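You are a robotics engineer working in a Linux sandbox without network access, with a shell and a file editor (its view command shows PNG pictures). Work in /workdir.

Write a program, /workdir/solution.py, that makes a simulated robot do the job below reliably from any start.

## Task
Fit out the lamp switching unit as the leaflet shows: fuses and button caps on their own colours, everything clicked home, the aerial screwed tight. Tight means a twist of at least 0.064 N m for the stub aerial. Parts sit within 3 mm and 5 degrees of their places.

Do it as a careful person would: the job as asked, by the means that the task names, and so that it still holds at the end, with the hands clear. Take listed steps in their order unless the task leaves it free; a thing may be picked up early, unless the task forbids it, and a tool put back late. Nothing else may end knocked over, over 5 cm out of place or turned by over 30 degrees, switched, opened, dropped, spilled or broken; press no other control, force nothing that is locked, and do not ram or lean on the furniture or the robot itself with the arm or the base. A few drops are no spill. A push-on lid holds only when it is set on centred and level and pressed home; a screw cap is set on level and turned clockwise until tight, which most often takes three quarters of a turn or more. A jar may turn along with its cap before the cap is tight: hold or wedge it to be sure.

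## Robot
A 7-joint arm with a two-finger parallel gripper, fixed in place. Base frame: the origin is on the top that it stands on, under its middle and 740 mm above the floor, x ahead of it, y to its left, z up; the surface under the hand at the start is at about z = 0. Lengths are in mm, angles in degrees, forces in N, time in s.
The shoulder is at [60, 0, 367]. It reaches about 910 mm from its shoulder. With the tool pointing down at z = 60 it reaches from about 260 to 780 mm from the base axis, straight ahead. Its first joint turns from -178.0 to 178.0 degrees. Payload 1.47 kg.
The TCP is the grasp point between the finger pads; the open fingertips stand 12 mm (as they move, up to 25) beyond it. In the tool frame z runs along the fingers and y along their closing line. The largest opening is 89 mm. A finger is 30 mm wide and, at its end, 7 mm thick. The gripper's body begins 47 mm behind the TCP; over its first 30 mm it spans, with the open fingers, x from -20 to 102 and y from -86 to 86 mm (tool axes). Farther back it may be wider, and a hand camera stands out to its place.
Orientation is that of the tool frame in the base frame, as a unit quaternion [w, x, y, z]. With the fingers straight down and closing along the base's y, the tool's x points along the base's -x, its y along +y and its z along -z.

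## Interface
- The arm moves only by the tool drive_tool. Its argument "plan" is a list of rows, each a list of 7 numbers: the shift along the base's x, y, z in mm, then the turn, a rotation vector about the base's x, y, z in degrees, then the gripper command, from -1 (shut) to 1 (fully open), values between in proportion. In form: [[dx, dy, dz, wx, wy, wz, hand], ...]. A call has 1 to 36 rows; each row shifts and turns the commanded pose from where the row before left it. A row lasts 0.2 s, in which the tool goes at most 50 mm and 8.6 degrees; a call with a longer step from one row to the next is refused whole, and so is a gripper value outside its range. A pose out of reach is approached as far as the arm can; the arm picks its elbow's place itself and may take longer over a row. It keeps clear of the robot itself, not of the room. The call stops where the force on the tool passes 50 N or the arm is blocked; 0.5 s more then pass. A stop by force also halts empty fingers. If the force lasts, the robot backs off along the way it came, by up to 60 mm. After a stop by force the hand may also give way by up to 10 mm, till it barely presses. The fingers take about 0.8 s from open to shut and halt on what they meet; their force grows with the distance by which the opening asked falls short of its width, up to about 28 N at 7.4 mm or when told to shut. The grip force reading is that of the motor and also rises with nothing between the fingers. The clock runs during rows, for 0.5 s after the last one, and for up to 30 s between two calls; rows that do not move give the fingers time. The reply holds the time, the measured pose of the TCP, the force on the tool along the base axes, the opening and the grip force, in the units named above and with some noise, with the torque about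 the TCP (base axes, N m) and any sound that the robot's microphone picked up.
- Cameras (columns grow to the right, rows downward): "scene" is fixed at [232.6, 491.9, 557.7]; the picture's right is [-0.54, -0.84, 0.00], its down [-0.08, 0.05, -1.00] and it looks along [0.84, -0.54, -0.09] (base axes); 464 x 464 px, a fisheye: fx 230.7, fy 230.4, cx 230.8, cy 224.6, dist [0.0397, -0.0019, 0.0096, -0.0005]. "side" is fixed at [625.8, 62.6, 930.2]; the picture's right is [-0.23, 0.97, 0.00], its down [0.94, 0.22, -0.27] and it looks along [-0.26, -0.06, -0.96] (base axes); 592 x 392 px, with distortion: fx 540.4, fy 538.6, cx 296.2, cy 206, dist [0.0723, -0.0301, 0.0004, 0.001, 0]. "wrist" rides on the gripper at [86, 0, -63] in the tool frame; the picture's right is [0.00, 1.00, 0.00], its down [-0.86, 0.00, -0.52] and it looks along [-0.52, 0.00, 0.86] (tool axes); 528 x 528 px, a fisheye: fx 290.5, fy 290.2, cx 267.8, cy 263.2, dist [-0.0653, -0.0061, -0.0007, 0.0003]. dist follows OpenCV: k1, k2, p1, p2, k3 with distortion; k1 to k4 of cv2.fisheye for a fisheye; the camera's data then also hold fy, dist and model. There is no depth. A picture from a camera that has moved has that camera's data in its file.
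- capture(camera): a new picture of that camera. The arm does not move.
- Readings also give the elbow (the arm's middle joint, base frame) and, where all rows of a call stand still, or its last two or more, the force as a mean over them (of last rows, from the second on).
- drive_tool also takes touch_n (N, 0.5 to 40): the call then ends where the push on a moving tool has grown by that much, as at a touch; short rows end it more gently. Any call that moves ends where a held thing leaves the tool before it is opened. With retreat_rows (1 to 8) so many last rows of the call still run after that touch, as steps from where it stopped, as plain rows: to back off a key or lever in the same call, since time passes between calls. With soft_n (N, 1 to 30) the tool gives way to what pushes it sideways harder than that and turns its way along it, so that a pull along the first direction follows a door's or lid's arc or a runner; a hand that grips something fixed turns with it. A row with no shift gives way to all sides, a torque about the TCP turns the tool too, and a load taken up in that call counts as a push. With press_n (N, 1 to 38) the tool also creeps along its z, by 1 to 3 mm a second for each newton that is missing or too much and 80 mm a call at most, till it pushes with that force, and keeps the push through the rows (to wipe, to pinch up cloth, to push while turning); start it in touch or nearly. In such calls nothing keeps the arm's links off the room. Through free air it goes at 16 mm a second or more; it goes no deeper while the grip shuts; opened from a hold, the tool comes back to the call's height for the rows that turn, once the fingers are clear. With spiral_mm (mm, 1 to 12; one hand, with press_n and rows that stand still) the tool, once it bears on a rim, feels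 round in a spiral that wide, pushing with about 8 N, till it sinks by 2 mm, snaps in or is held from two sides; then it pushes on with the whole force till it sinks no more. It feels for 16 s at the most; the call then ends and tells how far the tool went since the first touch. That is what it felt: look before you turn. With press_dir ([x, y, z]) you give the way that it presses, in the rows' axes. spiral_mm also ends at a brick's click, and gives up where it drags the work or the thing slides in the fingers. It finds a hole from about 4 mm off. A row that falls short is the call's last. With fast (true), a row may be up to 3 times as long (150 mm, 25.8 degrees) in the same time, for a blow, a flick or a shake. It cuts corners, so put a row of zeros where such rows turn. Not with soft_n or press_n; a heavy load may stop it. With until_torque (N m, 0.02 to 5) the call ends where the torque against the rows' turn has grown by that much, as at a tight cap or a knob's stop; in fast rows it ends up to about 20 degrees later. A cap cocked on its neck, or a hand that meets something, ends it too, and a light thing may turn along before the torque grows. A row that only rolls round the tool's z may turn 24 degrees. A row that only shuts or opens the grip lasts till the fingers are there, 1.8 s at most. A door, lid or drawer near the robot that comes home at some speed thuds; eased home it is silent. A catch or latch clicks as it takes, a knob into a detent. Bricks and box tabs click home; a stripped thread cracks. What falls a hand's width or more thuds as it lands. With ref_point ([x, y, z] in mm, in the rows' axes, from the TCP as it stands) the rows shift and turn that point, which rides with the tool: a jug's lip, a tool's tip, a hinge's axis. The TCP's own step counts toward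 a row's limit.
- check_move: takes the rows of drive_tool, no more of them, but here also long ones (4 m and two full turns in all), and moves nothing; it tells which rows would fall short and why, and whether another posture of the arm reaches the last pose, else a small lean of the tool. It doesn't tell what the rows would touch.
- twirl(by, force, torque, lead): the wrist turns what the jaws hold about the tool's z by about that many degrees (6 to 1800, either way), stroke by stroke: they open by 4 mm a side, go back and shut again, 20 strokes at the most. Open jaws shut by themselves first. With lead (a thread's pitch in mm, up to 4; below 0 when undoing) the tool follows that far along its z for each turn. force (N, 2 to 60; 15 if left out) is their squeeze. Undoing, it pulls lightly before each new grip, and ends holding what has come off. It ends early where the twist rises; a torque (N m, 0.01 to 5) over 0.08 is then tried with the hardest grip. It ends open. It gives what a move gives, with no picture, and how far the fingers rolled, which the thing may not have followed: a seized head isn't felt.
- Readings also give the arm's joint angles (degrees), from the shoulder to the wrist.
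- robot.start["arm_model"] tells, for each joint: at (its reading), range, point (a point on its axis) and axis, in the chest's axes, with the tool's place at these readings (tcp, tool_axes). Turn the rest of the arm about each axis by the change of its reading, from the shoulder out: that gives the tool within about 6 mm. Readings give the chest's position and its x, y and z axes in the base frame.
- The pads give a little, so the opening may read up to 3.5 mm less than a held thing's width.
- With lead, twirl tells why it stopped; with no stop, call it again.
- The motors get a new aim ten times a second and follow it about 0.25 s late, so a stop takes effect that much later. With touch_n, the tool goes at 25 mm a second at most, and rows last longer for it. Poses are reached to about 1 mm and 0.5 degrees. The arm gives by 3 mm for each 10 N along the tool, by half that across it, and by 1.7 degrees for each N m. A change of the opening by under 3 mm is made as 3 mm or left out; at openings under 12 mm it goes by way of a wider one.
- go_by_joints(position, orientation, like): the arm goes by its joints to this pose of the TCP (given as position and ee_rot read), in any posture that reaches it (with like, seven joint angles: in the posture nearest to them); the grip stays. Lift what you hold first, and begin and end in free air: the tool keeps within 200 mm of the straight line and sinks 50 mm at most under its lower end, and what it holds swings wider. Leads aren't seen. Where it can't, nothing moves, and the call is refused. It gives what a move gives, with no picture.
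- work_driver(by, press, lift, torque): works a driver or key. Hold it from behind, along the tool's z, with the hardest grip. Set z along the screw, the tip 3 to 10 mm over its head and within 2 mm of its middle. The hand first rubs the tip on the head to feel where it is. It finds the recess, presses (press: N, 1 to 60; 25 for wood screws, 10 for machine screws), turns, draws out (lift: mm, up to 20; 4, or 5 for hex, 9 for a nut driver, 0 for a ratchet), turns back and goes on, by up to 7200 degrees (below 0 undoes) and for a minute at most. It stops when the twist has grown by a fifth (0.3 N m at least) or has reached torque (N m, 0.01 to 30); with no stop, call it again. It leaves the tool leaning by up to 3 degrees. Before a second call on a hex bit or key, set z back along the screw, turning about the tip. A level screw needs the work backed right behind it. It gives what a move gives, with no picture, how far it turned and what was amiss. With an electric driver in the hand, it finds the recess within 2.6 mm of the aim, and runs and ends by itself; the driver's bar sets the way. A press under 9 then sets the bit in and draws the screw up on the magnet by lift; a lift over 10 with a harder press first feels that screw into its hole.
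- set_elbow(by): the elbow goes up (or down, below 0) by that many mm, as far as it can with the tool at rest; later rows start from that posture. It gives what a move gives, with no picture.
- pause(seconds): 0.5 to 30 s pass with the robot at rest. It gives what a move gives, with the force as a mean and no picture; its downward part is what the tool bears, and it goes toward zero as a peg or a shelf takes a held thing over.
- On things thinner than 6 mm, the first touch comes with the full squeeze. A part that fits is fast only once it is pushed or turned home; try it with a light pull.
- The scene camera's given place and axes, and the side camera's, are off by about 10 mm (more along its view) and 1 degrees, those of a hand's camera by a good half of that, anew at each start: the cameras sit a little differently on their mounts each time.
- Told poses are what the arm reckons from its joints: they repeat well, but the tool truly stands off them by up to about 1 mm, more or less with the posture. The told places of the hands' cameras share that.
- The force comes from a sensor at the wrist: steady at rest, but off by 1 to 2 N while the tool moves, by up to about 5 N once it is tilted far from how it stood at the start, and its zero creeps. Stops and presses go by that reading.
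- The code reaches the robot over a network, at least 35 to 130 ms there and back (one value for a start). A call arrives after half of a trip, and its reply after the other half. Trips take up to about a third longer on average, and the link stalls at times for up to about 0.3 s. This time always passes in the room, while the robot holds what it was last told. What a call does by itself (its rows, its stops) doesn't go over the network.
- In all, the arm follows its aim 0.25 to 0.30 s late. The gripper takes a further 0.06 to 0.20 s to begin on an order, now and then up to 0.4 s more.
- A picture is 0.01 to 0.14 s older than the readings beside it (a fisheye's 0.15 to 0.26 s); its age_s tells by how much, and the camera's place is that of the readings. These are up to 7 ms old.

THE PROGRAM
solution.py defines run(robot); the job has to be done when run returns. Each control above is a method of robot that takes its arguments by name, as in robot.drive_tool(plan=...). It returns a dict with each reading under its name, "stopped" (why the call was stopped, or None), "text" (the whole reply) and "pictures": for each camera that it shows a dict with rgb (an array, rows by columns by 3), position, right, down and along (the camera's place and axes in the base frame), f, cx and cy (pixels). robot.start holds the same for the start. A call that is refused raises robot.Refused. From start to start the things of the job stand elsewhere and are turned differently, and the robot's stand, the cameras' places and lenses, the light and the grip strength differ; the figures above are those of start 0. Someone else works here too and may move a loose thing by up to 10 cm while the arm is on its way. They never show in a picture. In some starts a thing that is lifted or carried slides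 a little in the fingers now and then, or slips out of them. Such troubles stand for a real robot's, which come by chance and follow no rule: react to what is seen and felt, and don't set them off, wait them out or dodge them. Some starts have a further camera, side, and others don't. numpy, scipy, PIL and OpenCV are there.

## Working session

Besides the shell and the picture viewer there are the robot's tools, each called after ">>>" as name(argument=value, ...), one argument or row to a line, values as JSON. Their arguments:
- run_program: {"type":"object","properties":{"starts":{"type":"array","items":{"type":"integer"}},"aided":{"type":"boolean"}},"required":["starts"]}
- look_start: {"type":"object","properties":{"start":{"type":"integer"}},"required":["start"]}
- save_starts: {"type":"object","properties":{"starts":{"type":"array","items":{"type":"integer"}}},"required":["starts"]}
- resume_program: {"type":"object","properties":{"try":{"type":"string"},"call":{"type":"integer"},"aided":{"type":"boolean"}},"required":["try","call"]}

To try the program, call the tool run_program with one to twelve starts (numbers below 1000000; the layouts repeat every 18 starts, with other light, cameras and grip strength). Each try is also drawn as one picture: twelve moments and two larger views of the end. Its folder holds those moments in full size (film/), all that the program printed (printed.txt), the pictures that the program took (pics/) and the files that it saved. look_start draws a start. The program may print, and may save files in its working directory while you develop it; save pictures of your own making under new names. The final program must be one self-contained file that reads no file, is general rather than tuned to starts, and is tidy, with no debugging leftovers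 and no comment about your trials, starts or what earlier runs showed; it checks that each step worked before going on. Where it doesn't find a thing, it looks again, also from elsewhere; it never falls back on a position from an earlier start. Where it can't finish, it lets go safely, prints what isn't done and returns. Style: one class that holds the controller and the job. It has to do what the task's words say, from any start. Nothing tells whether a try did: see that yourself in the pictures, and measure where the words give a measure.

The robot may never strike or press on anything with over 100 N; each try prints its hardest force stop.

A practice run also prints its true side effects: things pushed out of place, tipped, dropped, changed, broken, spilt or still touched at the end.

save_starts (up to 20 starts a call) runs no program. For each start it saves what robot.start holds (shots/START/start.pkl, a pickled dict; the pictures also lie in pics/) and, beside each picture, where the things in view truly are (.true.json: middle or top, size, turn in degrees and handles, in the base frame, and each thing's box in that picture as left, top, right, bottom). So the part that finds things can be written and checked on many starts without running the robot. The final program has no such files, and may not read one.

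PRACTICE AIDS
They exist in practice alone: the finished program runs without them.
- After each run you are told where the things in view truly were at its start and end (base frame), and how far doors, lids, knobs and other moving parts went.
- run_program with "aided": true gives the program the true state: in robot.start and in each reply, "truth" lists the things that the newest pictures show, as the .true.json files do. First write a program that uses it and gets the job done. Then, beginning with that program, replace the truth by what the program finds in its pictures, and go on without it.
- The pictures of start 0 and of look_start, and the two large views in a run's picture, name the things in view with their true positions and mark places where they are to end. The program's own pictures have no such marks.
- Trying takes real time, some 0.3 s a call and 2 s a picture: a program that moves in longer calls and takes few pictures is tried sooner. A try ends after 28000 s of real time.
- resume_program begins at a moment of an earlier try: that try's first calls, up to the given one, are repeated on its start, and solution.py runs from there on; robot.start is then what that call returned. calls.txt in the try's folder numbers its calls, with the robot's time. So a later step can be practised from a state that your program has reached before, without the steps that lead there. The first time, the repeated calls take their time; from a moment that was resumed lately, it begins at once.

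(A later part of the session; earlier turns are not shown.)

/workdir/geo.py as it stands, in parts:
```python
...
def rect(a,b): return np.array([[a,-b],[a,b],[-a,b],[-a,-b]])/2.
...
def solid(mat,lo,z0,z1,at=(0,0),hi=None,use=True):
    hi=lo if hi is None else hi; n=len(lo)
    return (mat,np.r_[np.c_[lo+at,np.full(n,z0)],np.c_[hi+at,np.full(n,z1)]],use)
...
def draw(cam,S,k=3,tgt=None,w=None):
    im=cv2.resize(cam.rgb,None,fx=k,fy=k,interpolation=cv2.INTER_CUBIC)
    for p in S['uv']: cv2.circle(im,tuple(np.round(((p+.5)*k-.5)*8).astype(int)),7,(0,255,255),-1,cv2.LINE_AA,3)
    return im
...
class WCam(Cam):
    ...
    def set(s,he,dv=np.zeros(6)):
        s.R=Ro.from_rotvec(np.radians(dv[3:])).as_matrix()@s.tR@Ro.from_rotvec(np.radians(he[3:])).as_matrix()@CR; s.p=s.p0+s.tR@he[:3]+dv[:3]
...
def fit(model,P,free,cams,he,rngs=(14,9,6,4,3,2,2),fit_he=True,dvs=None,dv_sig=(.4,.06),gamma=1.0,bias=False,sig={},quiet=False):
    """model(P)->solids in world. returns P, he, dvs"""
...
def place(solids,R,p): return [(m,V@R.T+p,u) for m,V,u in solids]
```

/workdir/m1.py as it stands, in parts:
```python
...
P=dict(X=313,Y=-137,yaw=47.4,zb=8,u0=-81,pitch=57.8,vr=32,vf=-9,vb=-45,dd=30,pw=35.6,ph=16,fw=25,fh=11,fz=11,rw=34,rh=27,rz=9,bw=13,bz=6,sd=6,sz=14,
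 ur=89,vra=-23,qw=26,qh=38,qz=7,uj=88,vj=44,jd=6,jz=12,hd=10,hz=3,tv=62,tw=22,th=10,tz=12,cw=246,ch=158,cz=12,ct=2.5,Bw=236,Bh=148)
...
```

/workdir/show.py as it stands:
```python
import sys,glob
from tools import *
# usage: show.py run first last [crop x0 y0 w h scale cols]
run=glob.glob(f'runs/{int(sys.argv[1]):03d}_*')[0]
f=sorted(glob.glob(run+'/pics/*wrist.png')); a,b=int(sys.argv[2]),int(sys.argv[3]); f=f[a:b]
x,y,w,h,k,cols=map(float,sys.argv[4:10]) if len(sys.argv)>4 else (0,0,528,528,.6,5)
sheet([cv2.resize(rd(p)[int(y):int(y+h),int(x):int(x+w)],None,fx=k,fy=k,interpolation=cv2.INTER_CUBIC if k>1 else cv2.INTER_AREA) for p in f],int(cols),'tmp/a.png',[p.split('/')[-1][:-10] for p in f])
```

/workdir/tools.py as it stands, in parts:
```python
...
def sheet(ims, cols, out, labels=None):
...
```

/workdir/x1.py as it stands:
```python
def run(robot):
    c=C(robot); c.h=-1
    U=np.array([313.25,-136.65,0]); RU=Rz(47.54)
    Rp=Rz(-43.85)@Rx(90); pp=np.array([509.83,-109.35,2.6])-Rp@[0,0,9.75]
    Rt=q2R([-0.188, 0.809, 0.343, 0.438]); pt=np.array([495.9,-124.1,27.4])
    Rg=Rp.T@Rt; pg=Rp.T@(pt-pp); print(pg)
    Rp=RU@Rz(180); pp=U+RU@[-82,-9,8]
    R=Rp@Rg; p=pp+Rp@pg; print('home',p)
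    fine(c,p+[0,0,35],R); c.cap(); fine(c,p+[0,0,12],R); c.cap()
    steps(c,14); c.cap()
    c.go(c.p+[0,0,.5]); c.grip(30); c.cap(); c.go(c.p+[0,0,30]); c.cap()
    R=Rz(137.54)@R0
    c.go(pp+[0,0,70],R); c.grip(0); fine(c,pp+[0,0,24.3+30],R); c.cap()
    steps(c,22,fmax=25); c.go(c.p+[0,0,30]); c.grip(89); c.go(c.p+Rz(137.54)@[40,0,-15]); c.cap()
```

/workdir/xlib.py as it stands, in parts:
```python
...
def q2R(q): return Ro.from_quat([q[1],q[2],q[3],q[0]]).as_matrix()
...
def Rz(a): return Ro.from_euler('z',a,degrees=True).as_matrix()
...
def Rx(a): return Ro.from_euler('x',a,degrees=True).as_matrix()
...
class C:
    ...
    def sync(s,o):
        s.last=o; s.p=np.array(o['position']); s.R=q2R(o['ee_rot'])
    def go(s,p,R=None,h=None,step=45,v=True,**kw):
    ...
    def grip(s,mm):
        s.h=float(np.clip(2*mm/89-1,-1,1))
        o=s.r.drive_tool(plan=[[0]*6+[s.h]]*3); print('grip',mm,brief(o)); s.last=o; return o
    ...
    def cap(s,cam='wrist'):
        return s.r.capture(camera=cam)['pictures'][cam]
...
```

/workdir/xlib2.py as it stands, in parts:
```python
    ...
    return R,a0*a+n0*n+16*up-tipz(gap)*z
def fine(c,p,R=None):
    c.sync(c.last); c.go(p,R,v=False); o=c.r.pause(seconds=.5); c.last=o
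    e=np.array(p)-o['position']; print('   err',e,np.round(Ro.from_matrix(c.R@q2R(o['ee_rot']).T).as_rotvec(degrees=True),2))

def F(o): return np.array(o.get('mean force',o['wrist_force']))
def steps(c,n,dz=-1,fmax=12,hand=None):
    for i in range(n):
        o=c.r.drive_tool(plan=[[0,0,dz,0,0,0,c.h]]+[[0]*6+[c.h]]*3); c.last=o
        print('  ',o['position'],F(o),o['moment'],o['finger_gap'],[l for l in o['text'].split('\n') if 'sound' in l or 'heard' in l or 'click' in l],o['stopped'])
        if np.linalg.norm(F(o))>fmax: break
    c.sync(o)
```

```bash
cd /workdir; cut -c1-150 runs/008_start0/printed.txt | head -32; python3 show.py 8 -7 99 114 130 300 280 1.3 4
```

```text
[ 0.17 24.8  30.04]
home [ 282.71 -220.09   38.04]
   err [-0.79 -0.59 -0.36] [-0.21  0.22 -0.03]
   err [0.11 0.31 0.44] [ 0.23  0.05 -0.05]
   [282.7, -220.6, 48.5] [-0.03 -0.17 -0.06] [0.03, 0.0, -0.02] 18.7 [] None
   [282.6, -220.5, 47.2] [-0.12 -0.18 -0.11] [0.01, -0.03, -0.01] 18.7 [] None
   [282.7, -220.4, 46.7] [-0.51 -0.09  0.93] [0.05, 0.02, -0.01] 18.7 [] None
   [282.8, -220.5, 46.2] [-0.59  0.08  1.96] [0.08, 0.03, -0.02] 18.7 [] None
   [282.7, -220.4, 45.7] [-0.65  0.17  2.86] [0.09, 0.05, -0.03] 18.7 [] None
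   [282.8, -220.6, 44.8] [-0.94  0.31  4.36] [0.11, 0.06, -0.02] 18.7 [] None
   [282.9, -220.6, 44.5] [-1.14  0.43  5.71] [0.14, 0.1, -0.01] 18.7 [] None
   [282.8, -220.6, 43.5] [-1.38  0.61  6.81] [0.14, 0.13, -0.01] 18.7 [] None
   [282.8, -220.6, 43.0] [-1.51  0.7   8.21] [0.17, 0.15, -0.01] 18.7 [] None
   [282.9, -220.7, 42.9] [-1.67  0.77  9.  ] [0.18, 0.17, 0.0] 18.7 [] None
   [283.6, -221.0, 42.1] [-1.22  0.5  10.6 ] [0.21, 0.19, -0.02] 18.7 [] None
   [283.7, -221.1, 41.9] [-0.63  0.3  11.46] [0.22, 0.22, -0.01] 18.7 [] None
   [283.9, -221.8, 41.6] [-0.1  -0.17 12.66] [0.24, 0.21, -0.03] 18.7 [] None
go [ 283.9 -221.8   42.1] time_s: 50.2 | position: [283.9, -221.8, 41.6] | ee_rot: [-0.102, 0.892, -0.349, -0.268] | wrist_force: [-0.1, -0.2, 12.5] |
grip 30 time_s: 52.2 | position: [283.9, -221.8, 41.7] | ee_rot: [-0.103, 0.892, -0.35, -0.268] | wrist_force: [-0.3, 0.0, 0.0] | mean force: [-0.15, 
go [ 283.9 -221.8   72.1] time_s: 53.6 | position: [282.4, -220.6, 67.1] | ee_rot: [-0.103, 0.892, -0.35, -0.268] | wrist_force: [-0.1, -0.1, -0.2] | 
go [ 264.5 -203.2   78. ] time_s: 55.7 | position: [262.8, -201.4, 72.8] | ee_rot: [0.001, 0.932, -0.363, 0.002] | wrist_force: [0.0, -0.1, 0.0] | mea
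grip 0 time_s: 57.3 | position: [262.8, -201.5, 72.7] | ee_rot: [0.001, 0.932, -0.363, 0.002] | wrist_force: [0.0, -0.2, 0.1] | mean force: [-0.02, -0
   err [-0.37 -0.02 -0.2 ] [0.19 0.17 0.1 ]
   [264.9, -203.3, 61.4] [-0.25 -0.03  0.11] [0.0, -0.05, -0.01] 0.0 [] None
   [265.0, -203.4, 60.3] [-0.18 -0.13  0.12] [0.04, -0.02, -0.01] 0.0 [] None
   [265.1, -203.2, 59.4] [-0.18 -0.13  0.25] [0.0, -0.04, 0.0] 0.0 [] None
   [265.1, -203.4, 58.1] [-0.21 -0.03  0.26] [0.0, -0.04, 0.0] 0.0 [] None
   [265.2, -203.5, 57.6] [ 0.06 -0.12  1.85] [-0.01, -0.08, -0.01] 0.0 [] None
   [265.5, -203.5, 57.3] [ 0.36 -0.15  3.62] [0.01, -0.1, -0.01] 0.0 [] None
   [265.9, -203.5, 56.8] [1.74 0.07 4.79] [0.03, -0.12, -0.01] 0.0 [] None
   [266.4, -203.7, 56.6] [ 1.96 -0.54  5.6 ] [-0.02, -0.13, 0.0] 0.0 [] None
   [266.9, -204.2, 55.7] [2.88 0.86 8.35] [-0.01, -0.15, 0.02] 0.0 [] None
```

View /workdir/tmp/a.png

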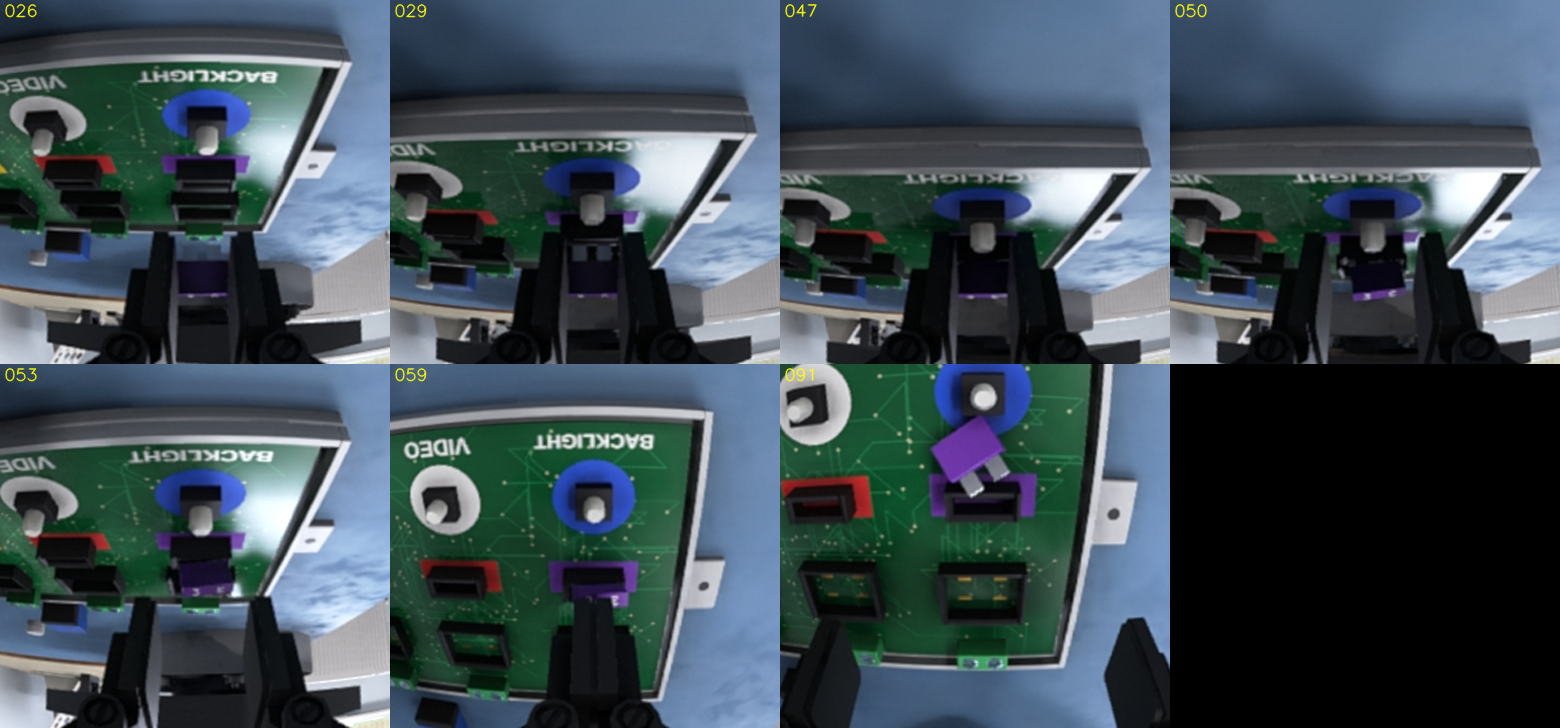

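```bash
cd /workdir; cat > m4.py <<'E'
from m1 import *
from xlib import Rx,Ry,q2R
Q1,he=pickle.load(open('tmp/m2.pkl','rb'))
def fuse_s(col): return [solid(col,rect(19,5),6.8,19.5)]+[solid('metal',rect(5.1,.8),0,6.8,(k*4.7,0)) for k in (-1,1)]
Rp=Rz(-43.85)@Rx(90); pp=np.array([509.83,-109.35,2.6])-Rp@[0,0,9.75]
Rt=q2R([-0.188, 0.809, 0.343, 0.438]); pt=np.array([495.9,-124.1,27.4])
Ri=Rt.T@Rp; pi=Rt.T@(pp-pt)
ims=[]
for f in ('007_start0/pics/007','007_start0/pics/012','007_start0/pics/014','007_start0/pics/017','008_start0/pics/026','008_start0/pics/029','008_start0/pics/047'):
    c=WCam(f'runs/{f}_wrist.json'); c.set(he)
    if f[:3]=='008':
        Q,_,dv,S=fit(unit,Q1,[],[c],he,rngs=(6,4,3,2),fit_he=False,quiet=True,gamma=2.2,dv_sig=(1,.2)); print('cam corr',dv.round(2), 'in unit',(Rz(-47.54)@dv[0,:3]).round(2),np.median(abs(S[0]['r'])))
    c.mask=False
    def m(P):
        S=place(fuse_s('purple'),Rx(P['r']),[0,0,0]); S=place(S,np.eye(3),[P['x'],P['n'],P['a']])
        if f[-3:] in ('007','012'): return place(S,Rp,pp)
        return place(place(S,Ri,pi),c.tR,c.tp)
    Q,_,_,S=fit(m,dict(x=0,n=0,a=0,r=0),['x','n','a','r'],[c],he,rngs=(4,3,2,2),fit_he=False,quiet=True,gamma=2.2,dv_sig=(.01,.01),sig=dict(x=1,n=1,a=1,r=2))
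    print(f,{k:round(v,2) for k,v in Q.items()}, 'bottom in unit', (Rz(-47.54)@(c.tp+c.tR@pi-[313.25,-136.65,0])).round(2))
    ims.append(cv2.getRectSubPix(draw(c,S[0],4),(380,380),(4*270,4*335)))
sheet([np.uint8(255*(i/255)**.6) for i in ims],4,'tmp/a.png')
E
python3 m4.py
```

```text
007_start0/pics/007 {'x': np.float64(0.21), 'n': np.float64(-0.43), 'a': np.float64(-0.05), 'r': np.float64(-0.48)} bottom in unit [ 162.94 -127.16   13.9 ]
007_start0/pics/012 {'x': np.float64(0.45), 'n': np.float64(-0.67), 'a': np.float64(0.02), 'r': np.float64(-0.2)} bottom in unit [ 162.69 -127.08    2.29]
007_start0/pics/014 {'x': np.float64(-0.07), 'n': np.float64(-0.29), 'a': np.float64(0.11), 'r': np.float64(-0.86)} bottom in unit [ 162.72 -127.09    2.29]
007_start0/pics/017 {'x': np.float64(-0.02), 'n': np.float64(-0.46), 'a': np.float64(-0.04), 'r': np.float64(0.04)} bottom in unit [ 162.96 -126.43   41.89]
cam corr [[ 0.43  0.46 -0.02  0.01 -0.03  0.17]] in unit [ 0.64 -0.01 -0.02] 0.21833640386707032
008_start0/pics/026 {'x': np.float64(0.25), 'n': np.float64(-0.04), 'a': np.float64(-0.09), 'r': np.float64(0.01)} bottom in unit [-80.73  -9.55  42.97]
cam corr [[ 0.51  0.66 -0.13 -0.03  0.01  0.23]] in unit [ 0.83  0.07 -0.13] 0.1832395734525058
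008_start0/pics/029 {'x': np.float64(0.05), 'n': np.float64(0.0), 'a': np.float64(-0.01), 'r': np.float64(-0.13)} bottom in unit [-82.17  -9.69  19.16]
cam corr [[ 0.41  0.32  0.02 -0.02 -0.02  0.14]] in unit [ 0.51 -0.09  0.02] 0.21309278357266193
008_start0/pics/047 {'x': np.float64(0.33), 'n': np.float64(-0.15), 'a': np.float64(1.09), 'r': np.float64(-0.03)} bottom in unit [-82.07 -11.05  11.07]
```

View /workdir/tmp/a.png

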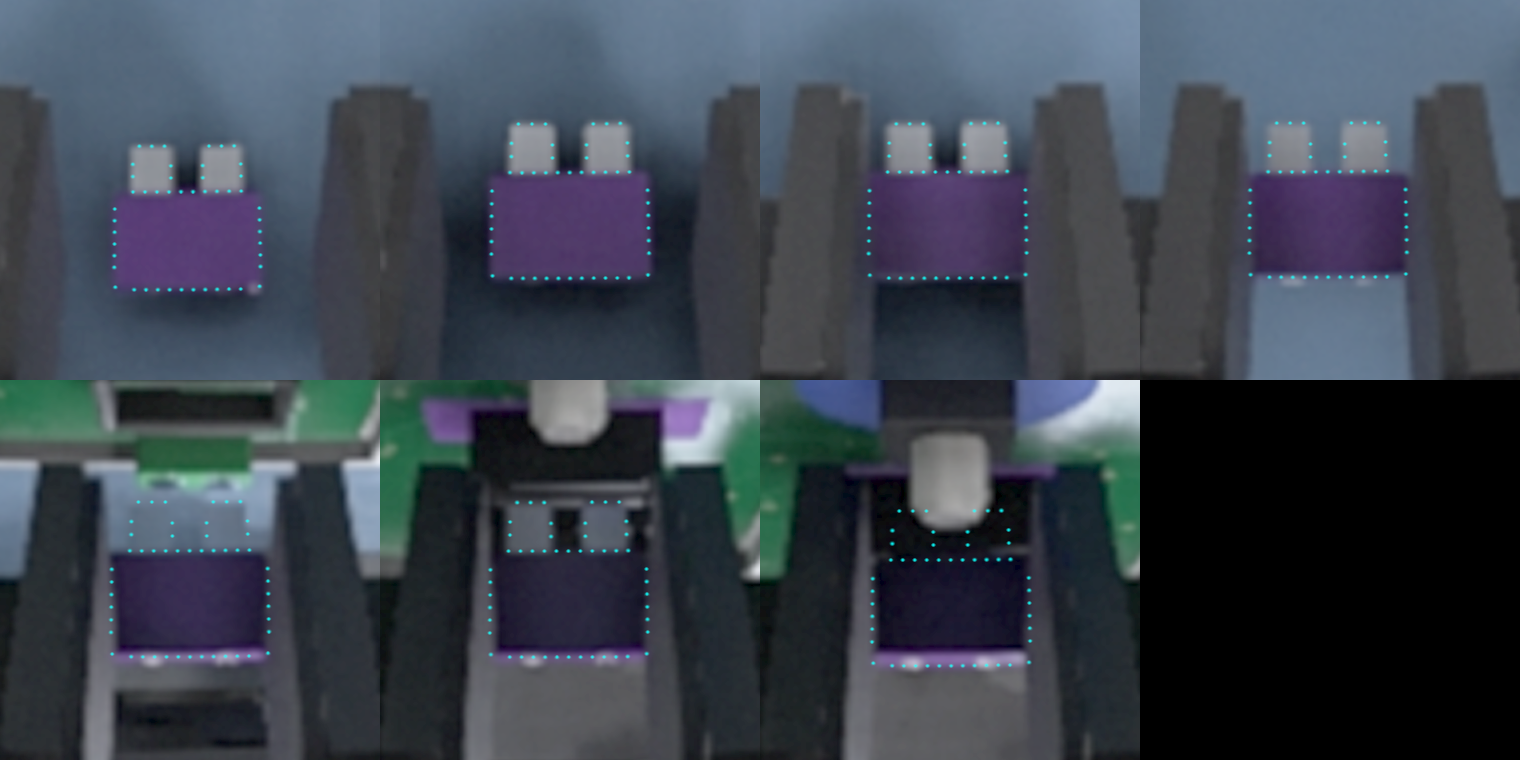

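```bash
cd /workdir; python3 - <<'E'
s=open('xlib2.py').read()
s=s[:s.index('def fine')]+'''
def F(o): return np.array(o.get('mean force',o['wrist_force']))
KNOWN=('time_s','position','ee_rot','wrist_force','mean force','moment','finger_gap','gripper_force','joint','elbow','chest')
def extra(o): return [l for l in o['text'].split('\\n') if not l.startswith(KNOWN)]
def fine(c,p,R=None):
    if R is None: R=c.R
    o=c.go(p,R,v=False)
    for i in range(3):
        e=np.array(p)-o['position']; w=Ro.from_matrix(R@q2R(o['ee_rot']).T).as_rotvec(degrees=True); print('   err',e,w)
        if abs(e).max()<.16 and abs(w).max()<.2: break
        o=c.go(c.p+e*.8,Ro.from_rotvec(w*.8,degrees=True).as_matrix()@c.R,v=False)
def steps(c,n,dz=-1,fmax=12):
    for i in range(n):
        o=c.r.drive_tool(plan=[[0,0,dz,0,0,0,c.h]]+[[0]*6+[c.h]]*3); c.last=o; c.p=c.p+[0,0,dz]
        print('  ',o['position'],F(o),o['moment'],o['finger_gap'],extra(o))
        if o['stopped']: c.sync(o); break
        if np.linalg.norm(F(o))>fmax: break
'''
open('xlib2.py','w').write(s)
s=open('x1.py').read()
s=s.replace("pp=U+RU@[-82,-9,8]","pp=U+RU@[-82.8,-9.3,8]").replace("steps(c,14); c.cap()","steps(c,24,fmax=30); c.cap()")
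s=s.replace("c.go(c.p+[0,0,.5]); c.grip(30)","c.go([c.p[0],c.p[1],c.last['position'][2]+.3]); c.grip(30)")
s=s[:s.index("    steps(c,22")]
open('x1.py','w').write(s)
E
cat xlib.py xlib2.py x1.py > solution.py
```

```text
(no output)
```

>>> resume_program(
  try="007_start0",
  call=18,
  aided=true,
)

```text
start 0: the program ran to its end; ended at 81 s after 46 calls; force stops 0; side effects: none; picture: runs/009_start0/film.png
truly, at the start (base frame, mm): lamp switching unit middle [313.0, -137.0, 11.0], turned 47.0 degrees; relay middle [238.0, -36.0, 11.0], turned -134.0 degrees; relay middle [305.0, 128.0, 11.0], turned 77.0 degrees; relay middle [560.0, -147.0, 11.0], turned -13.0 degrees; purple fuse middle [510.0, -110.0, 3.0], turned -44.0 degrees; red fuse middle [564.0, -232.0, 3.0], turned 79.0 degrees; yellow fuse middle [504.0, -34.0, 3.0], turned 89.0 degrees; blue button cap middle [384.0, 74.0, 7.0], turned 19.0 degrees; white button cap middle [220.0, 73.0, 7.0], turned -3.0 degrees; orange button cap middle [248.0, 200.0, 7.0], turned -37.0 degrees; radio board middle [665.0, -149.0, 6.0], turned -42.0 degrees; stub aerial middle [502.0, -254.0, 6.0], turned -106.0 degrees; leaflet middle [649.0, 115.0, 133.0], turned -57.0 degrees
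truly, at the end (base frame, mm): lamp switching unit middle [313.0, -137.0, 11.0], turned 47.0 degrees; relay middle [238.0, -36.0, 11.0], turned -134.0 degrees; relay middle [305.0, 128.0, 11.0], turned 77.0 degrees; relay middle [560.0, -147.0, 11.0], turned -13.0 degrees; purple fuse middle [264.0, -204.0, 20.0], turned -133.0 degrees; red fuse middle [564.0, -232.0, 3.0], turned 79.0 degrees; yellow fuse middle [504.0, -34.0, 3.0], turned 89.0 degrees; blue button cap middle [384.0, 74.0, 7.0], turned 19.0 degrees; white button cap middle [220.0, 73.0, 7.0], turned -3.0 degrees; orange button cap middle [248.0, 200.0, 7.0], turned -37.0 degrees; radio board middle [665.0, -149.0, 6.0], turned -42.0 degrees; stub aerial middle [502.0, -254.0, 6.0], turned -106.0 degrees
 18.7 []
   [283.5, -221.5, 38.8] [ 0.63  1.21 17.58] [0.31, 0.25, -0.05] 18.7 []
   [283.5, -221.6, 37.7] [ 0.46  1.31 18.56] [0.33, 0.27, -0.04] 18.7 []
   [283.5, -221.6, 37.3] [ 0.17  1.56 20.56] [0.38, 0.3, -0.04] 18.7 []
   [283.5, -221.5, 37.3] [-0.01  1.67 21.58] [0.38, 0.31, -0.04] 18.7 []
   [283.5, -221.6, 37.3] [-0.75  2.11 24.96] [0.38, 0.28, -0.04] 18.7 []
   [283.5, -221.6, 37.2] [-1.49  2.57 28.3 ] [0.42, 0.29, -0.05] 18.7 []
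   [283.5, -221.6, 37.2] [-2.23  3.03 31.61] [0.39, 0.3, -0.02] 18.7 []
go [ 281.7 -220.8   37.5] time_s: 69.6 | position: [283.2, -221.4, 37.7] | ee_rot: [-0.102, 0.893, -0.351, -0.263] | wrist_force: [3.7, -0.2, 0.1] | mean force: [3.72, -0.08, 0.17] | moment: [0.0, -0.09, -0.07] | finger_gap: 18.7 | gripper_force: 28.0 | joint angles: [-83.2, 40.7, 36.8, 127.6, -30.0, 57.6, 21.5] | joints allow a turn about the tool's z of: [220.0, -220.0]
grip 30 time_s: 71.2 | position: [282.0, -220.0, 37.4] | ee_rot: [-0.103, 0.891, -0.351, -0.267] | wrist_force: [-0.1, -0.1, -0.2] | mean force: [0.69, -0.08, -0.19] | moment: [0.01, -0.02, -0.02] | finger_gap: 29.9 | gripper_force: 0.1 | joint angles: [-83.0, 40.9, 36.6, 127.4, -29.9, 58.0, 21.6] | joints allow a turn about the tool's z of: [220.0, -220.0]
go [ 281.7 -220.8   67.5] time_s: 72.5 | position: [282.2, -220.4, 67.9] | ee_rot: [-0.103, 0.892, -0.351, -0.267] | wrist_force: [-0.2, -0.1, 0.0] | mean force: [-0.25, 0.12, 0.5] | moment: [0.01, -0.03, -0.01] | finger_gap: 29.9 | gripper_force: 0.1 | joint angles: [-85.9, 36.3, 40.5, 128.7, -27.1, 61.2, 20.1] | joints allow a turn about the tool's z of: [220.0, -220.0]
go [ 264.2 -204.    78. ] time_s: 74.7 | position: [264.1, -203.1, 77.9] | ee_rot: [-0.003, 0.932, -0.363, 0.001] | wrist_force: [-0.2, -0.1, 0.2] | mean force: [-0.04, -0.09, 0.41] | moment: [0.0, -0.05, -0.01] | finger_gap: 29.9 | gripper_force: 0.0 | joint angles: [-97.0, 10.5, 42.4, 163.1, -36.4, 11.3, 23.4] | joints allow a turn about the tool's z of: [230.0, -220.0]
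grip 0 time_s: 76.5 | position: [264.2, -203.2, 77.9] | ee_rot: [-0.003, 0.932, -0.363, 0.001] | wrist_force: [-0.3, -0.1, 0.2] | mean force: [-0.28, -0.02, 0.12] | moment: [0.0, -0.06, -0.01] | finger_gap: 0.0 | gripper_force: 22.5 | joint angles: [-97.0, 10.5, 42.4, 163.1, -36.4, 11.3, 23.4] | joints allow a turn about the tool's z of: [230.0, -220.0]
   err [-0.59 -0.71 -0.3 ] [-0.28  0.23  0.1 ]
   err [ 0.11 -0.01 -0.4 ] [ 0.11 -0.04  0.1 ]
   err [ 0.11 -0.01  0.5 ] [ 0.11 -0.04  0.1 ]
```

```bash
cd /workdir; cut -c1-170 runs/009_start0/printed.txt | head -42; python3 show.py 9 -6 99 114 130 300 280 1.3 4
```

```text
[ 0.17 24.8  30.04]
home [ 282.39 -220.88   38.04]
   err [-0.31 -0.88 -0.36] [-0.15  0.35 -0.06]
   err [-0.11 -0.08  0.64] [-0.04 -0.35 -0.02]
   err [-0.01  0.12 -0.46] [ 0.23  0.05 -0.05]
   err [-0.61 -0.48  0.34] [-0.15  0.35 -0.06]
   err [-0.11  0.12 -0.86] [-0.01 -0.36  0.08]
   err [-0.11  0.42  0.34] [-0.15  0.35 -0.06]
   [281.7, -220.4, 48.6] [-0.14 -0.14 -0.13] [0.03, -0.02, -0.03] 18.7 []
   [281.7, -220.4, 48.6] [-0.13 -0.12 -0.13] [0.02, -0.01, -0.02] 18.7 []
   [281.8, -220.4, 47.2] [-0.2  -0.07  0.04] [0.02, -0.03, -0.02] 18.7 []
   [282.3, -220.4, 46.9] [1.38 0.96 1.59] [0.07, -0.05, -0.08] 18.7 []
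   [282.4, -220.2, 45.4] [0.83 0.86 2.9 ] [0.08, -0.01, -0.06] 18.7 []
   [282.4, -220.2, 45.4] [0.77 0.9  2.97] [0.08, -0.01, -0.07] 18.7 []
   [282.3, -220.3, 44.6] [0.01 1.15 5.54] [0.12, 0.08, -0.04] 18.7 []
   [282.4, -220.3, 44.5] [0.02 1.24 6.48] [0.15, 0.08, -0.06] 18.7 []
   [282.4, -220.3, 43.4] [-0.16  1.37  6.88] [0.14, 0.07, -0.05] 18.7 []
   [282.4, -220.4, 43.0] [-0.3   1.51  8.53] [0.17, 0.12, -0.04] 18.7 []
   [282.5, -220.6, 42.3] [-0.62  1.56 10.96] [0.26, 0.17, -0.06] 18.7 []
   [282.6, -220.7, 42.0] [-0.66  1.54 11.95] [0.27, 0.2, -0.05] 18.7 []
   [283.6, -221.1, 41.1] [ 0.17  0.76 13.08] [0.26, 0.19, -0.05] 18.7 []
   [283.9, -221.5, 40.8] [ 1.43  0.56 14.33] [0.26, 0.21, -0.05] 18.7 []
   [283.5, -221.5, 39.2] [ 1.34  0.71 12.82] [0.22, 0.16, -0.06] 18.7 []
   [283.6, -221.5, 39.1] [ 1.19  0.87 15.03] [0.27, 0.19, -0.06] 18.7 []
   [283.5, -221.5, 38.8] [ 0.63  1.21 17.58] [0.31, 0.25, -0.05] 18.7 []
   [283.5, -221.6, 37.7] [ 0.46  1.31 18.56] [0.33, 0.27, -0.04] 18.7 []
   [283.5, -221.6, 37.3] [ 0.17  1.56 20.56] [0.38, 0.3, -0.04] 18.7 []
   [283.5, -221.5, 37.3] [-0.01  1.67 21.58] [0.38, 0.31, -0.04] 18.7 []
   [283.5, -221.6, 37.3] [-0.75  2.11 24.96] [0.38, 0.28, -0.04] 18.7 []
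   [283.5, -221.6, 37.2] [-1.49  2.57 28.3 ] [0.42, 0.29, -0.05] 18.7 []
   [283.5, -221.6, 37.2] [-2.23  3.03 31.61] [0.39, 0.3, -0.02] 18.7 []
go [ 281.7 -220.8   37.5] time_s: 69.6 | position: [283.2, -221.4, 37.7] | ee_rot: [-0.102, 0.893, -0.351, -0.263] | wrist_force: [3.7, -0.2, 0.1] | mean force: [3.72, -0
grip 30 time_s: 71.2 | position: [282.0, -220.0, 37.4] | ee_rot: [-0.103, 0.891, -0.351, -0.267] | wrist_force: [-0.1, -0.1, -0.2] | mean force: [0.69, -0.08, -0.19] | mo
go [ 281.7 -220.8   67.5] time_s: 72.5 | position: [282.2, -220.4, 67.9] | ee_rot: [-0.103, 0.892, -0.351, -0.267] | wrist_force: [-0.2, -0.1, 0.0] | mean force: [-0.25, 
go [ 264.2 -204.    78. ] time_s: 74.7 | position: [264.1, -203.1, 77.9] | ee_rot: [-0.003, 0.932, -0.363, 0.001] | wrist_force: [-0.2, -0.1, 0.2] | mean force: [-0.04, -
grip 0 time_s: 76.5 | position: [264.2, -203.2, 77.9] | ee_rot: [-0.003, 0.932, -0.363, 0.001] | wrist_force: [-0.3, -0.1, 0.2] | mean force: [-0.28, -0.02, 0.12] | momen
   err [-0.59 -0.71 -0.3 ] [-0.28  0.23  0.1 ]
   err [ 0.11 -0.01 -0.4 ] [ 0.11 -0.04  0.1 ]
   err [ 0.11 -0.01  0.5 ] [ 0.11 -0.04  0.1 ]
```

```bash
cd /workdir; ls; echo ------; cat xlib.py; echo ------; cat xlib2.py; echo ------; cat x1.py
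```

```text
__pycache__
geo.py
kin.py
m1.py
m2.py
m3.py
m4.py
pics
runs
shots
show.py
solution.py
start0
tmp
tools.py
x1.py
xlib.py
xlib2.py
------
import numpy as np, time, cv2
from scipy.spatial.transform import Rotation as Ro
np.set_printoptions(precision=2,suppress=True,linewidth=170)
def q2R(q): return Ro.from_quat([q[1],q[2],q[3],q[0]]).as_matrix()
def R2q(R):
    q=Ro.from_matrix(R).as_quat(); return [float(q[3]),float(q[0]),float(q[1]),float(q[2])]
CP=np.array([86,0,-63.]); CA=np.array([-0.5175,0,0.8556])
def Rz(a): return Ro.from_euler('z',a,degrees=True).as_matrix()
def Ry(a): return Ro.from_euler('y',a,degrees=True).as_matrix()
def Rx(a): return Ro.from_euler('x',a,degrees=True).as_matrix()
R0=np.diag([-1.,1,-1])
def brief(o):
    return ' | '.join(l for l in o['text'].split('\n') if not l.startswith(('chest','elbow')))
class C:
    def __init__(s,r):
        s.r=r; s.sync(r.start); s.h=2*r.start['finger_gap']/89-1 if r.start['gripper_force']<1 else -1
        s.h=min(s.h,1)
    def sync(s,o):
        s.last=o; s.p=np.array(o['position']); s.R=q2R(o['ee_rot'])
    def go(s,p,R=None,h=None,step=45,v=True,**kw):
        if h is not None: s.h=h
        if R is None: R=s.R
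        while True:
            d=np.array(p)-s.p; w=Ro.from_matrix(R@s.R.T).as_rotvec(degrees=True)
            n=int(max(1,np.ceil(np.linalg.norm(d)/step),np.ceil(np.linalg.norm(w)/8)))
            k=min(n,34)
            o=s.r.drive_tool(plan=[[*(d/n),*(w/n),s.h]]*k+([] if kw else [[0]*6+[s.h]]*2),**kw)
            s.p=s.p+d*k/n; s.R=Ro.from_rotvec(w*k/n,degrees=True).as_matrix()@s.R
            if v: print('go',np.round(s.p,1),brief(o))
            if o['stopped']: s.sync(o); break
            if k==n: break
        s.last=o; return o
    def grip(s,mm):
        s.h=float(np.clip(2*mm/89-1,-1,1))
        o=s.r.drive_tool(plan=[[0]*6+[s.h]]*3); print('grip',mm,brief(o)); s.last=o; return o
    def jump(s,p,R,like=None):
        t=time.time()
        o=s.r.go_by_joints(position=list(map(float,p)),orientation=R2q(R),**({'like':list(map(float,like))} if like is not None else {}))
        print('jump',np.round(p,1),round(time.time()-t,1),brief(o)); s.p=np.array(p,float); s.R=R; s.last=o; return o
    def cap(s,cam='wrist'):
        return s.r.capture(camera=cam)['pictures'][cam]
    def look(s,target,dist,yaw,pitch=0):
        R=Rz(yaw)@Ry(pitch)@R0
        s.go(np.array(target)-R@(CP+CA*dist),R)
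        return s.cap()
------
import sys; sys.path.insert(0,'/workdir')
import pickle, geo, m1
Q1,HE=pickle.load(open('/workdir/tmp/m2.pkl','rb'))
def tipz(g): return 12+np.sqrt(55**2-(g/2-9)**2)-42.04
def unit_pose(c,guess=None):
    pic=c.cap(); best=None
    for XY in ([guess] if guess is not None else [(313.2,-136.6),(296.5,-207.1)]):
        cam=geo.WCam(pic); Q,_,_,S=geo.fit(m1.unit,dict(Q1,X=XY[0],Y=XY[1]),['X','Y','yaw'],[cam],HE,rngs=(9,6,4,2),fit_he=False,quiet=True,gamma=2.2,dv_sig=(.1,.02))
        m=np.median(abs(S[0]['r']))
        if best is None or m<best[0]: best=(m,np.array([Q['X'],Q['Y'],0]),Rz(Q['yaw']))
    print('unit',best[0],best[1]); return best[1:]
def grasp(t,camhigh,a0,n0,gap):
    """part frame: x=width,y=n (up face when lying),z=a. returns tool R,p in part frame"""
    t=np.radians(t); a=np.array([0,0,1.]); n=np.array([0,1.,0])
    z=-(np.sin(t)*a+np.cos(t)*n); up=-np.cos(t)*a+np.sin(t)*n
    x=up if camhigh else -up
    R=np.array([x,np.cross(z,x),z]).T
    return R,a0*a+n0*n+16*up-tipz(gap)*z

def F(o): return np.array(o.get('mean force',o['wrist_force']))
KNOWN=('time_s','position','ee_rot','wrist_force','mean force','moment','finger_gap','gripper_force','joint','elbow','chest')
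def extra(o): return [l for l in o['text'].split('\n') if not l.startswith(KNOWN)]
def fine(c,p,R=None):
    if R is None: R=c.R
    o=c.go(p,R,v=False)
    for i in range(3):
        e=np.array(p)-o['position']; w=Ro.from_matrix(R@q2R(o['ee_rot']).T).as_rotvec(degrees=True); print('   err',e,w)
        if abs(e).max()<.16 and abs(w).max()<.2: break
        o=c.go(c.p+e*.8,Ro.from_rotvec(w*.8,degrees=True).as_matrix()@c.R,v=False)
def steps(c,n,dz=-1,fmax=12):
    for i in range(n):
        o=c.r.drive_tool(plan=[[0,0,dz,0,0,0,c.h]]+[[0]*6+[c.h]]*3); c.last=o; c.p=c.p+[0,0,dz]
        print('  ',o['position'],F(o),o['moment'],o['finger_gap'],extra(o))
        if o['stopped']: c.sync(o); break
        if np.linalg.norm(F(o))>fmax: break
------
def run(robot):
    c=C(robot); c.h=-1
    U=np.array([313.25,-136.65,0]); RU=Rz(47.54)
    Rp=Rz(-43.85)@Rx(90); pp=np.array([509.83,-109.35,2.6])-Rp@[0,0,9.75]
    Rt=q2R([-0.188, 0.809, 0.343, 0.438]); pt=np.array([495.9,-124.1,27.4])
    Rg=Rp.T@Rt; pg=Rp.T@(pt-pp); print(pg)
    Rp=RU@Rz(180); pp=U+RU@[-82.8,-9.3,8]
    R=Rp@Rg; p=pp+Rp@pg; print('home',p)
    fine(c,p+[0,0,35],R); c.cap(); fine(c,p+[0,0,12],R); c.cap()
    steps(c,24,fmax=30); c.cap()
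    c.go([c.p[0],c.p[1],c.last['position'][2]+.3]); c.grip(30); c.cap(); c.go(c.p+[0,0,30]); c.cap()
    R=Rz(137.54)@R0
    c.go(pp+[0,0,70],R); c.grip(0); fine(c,pp+[0,0,24.3+30],R); c.cap()
```

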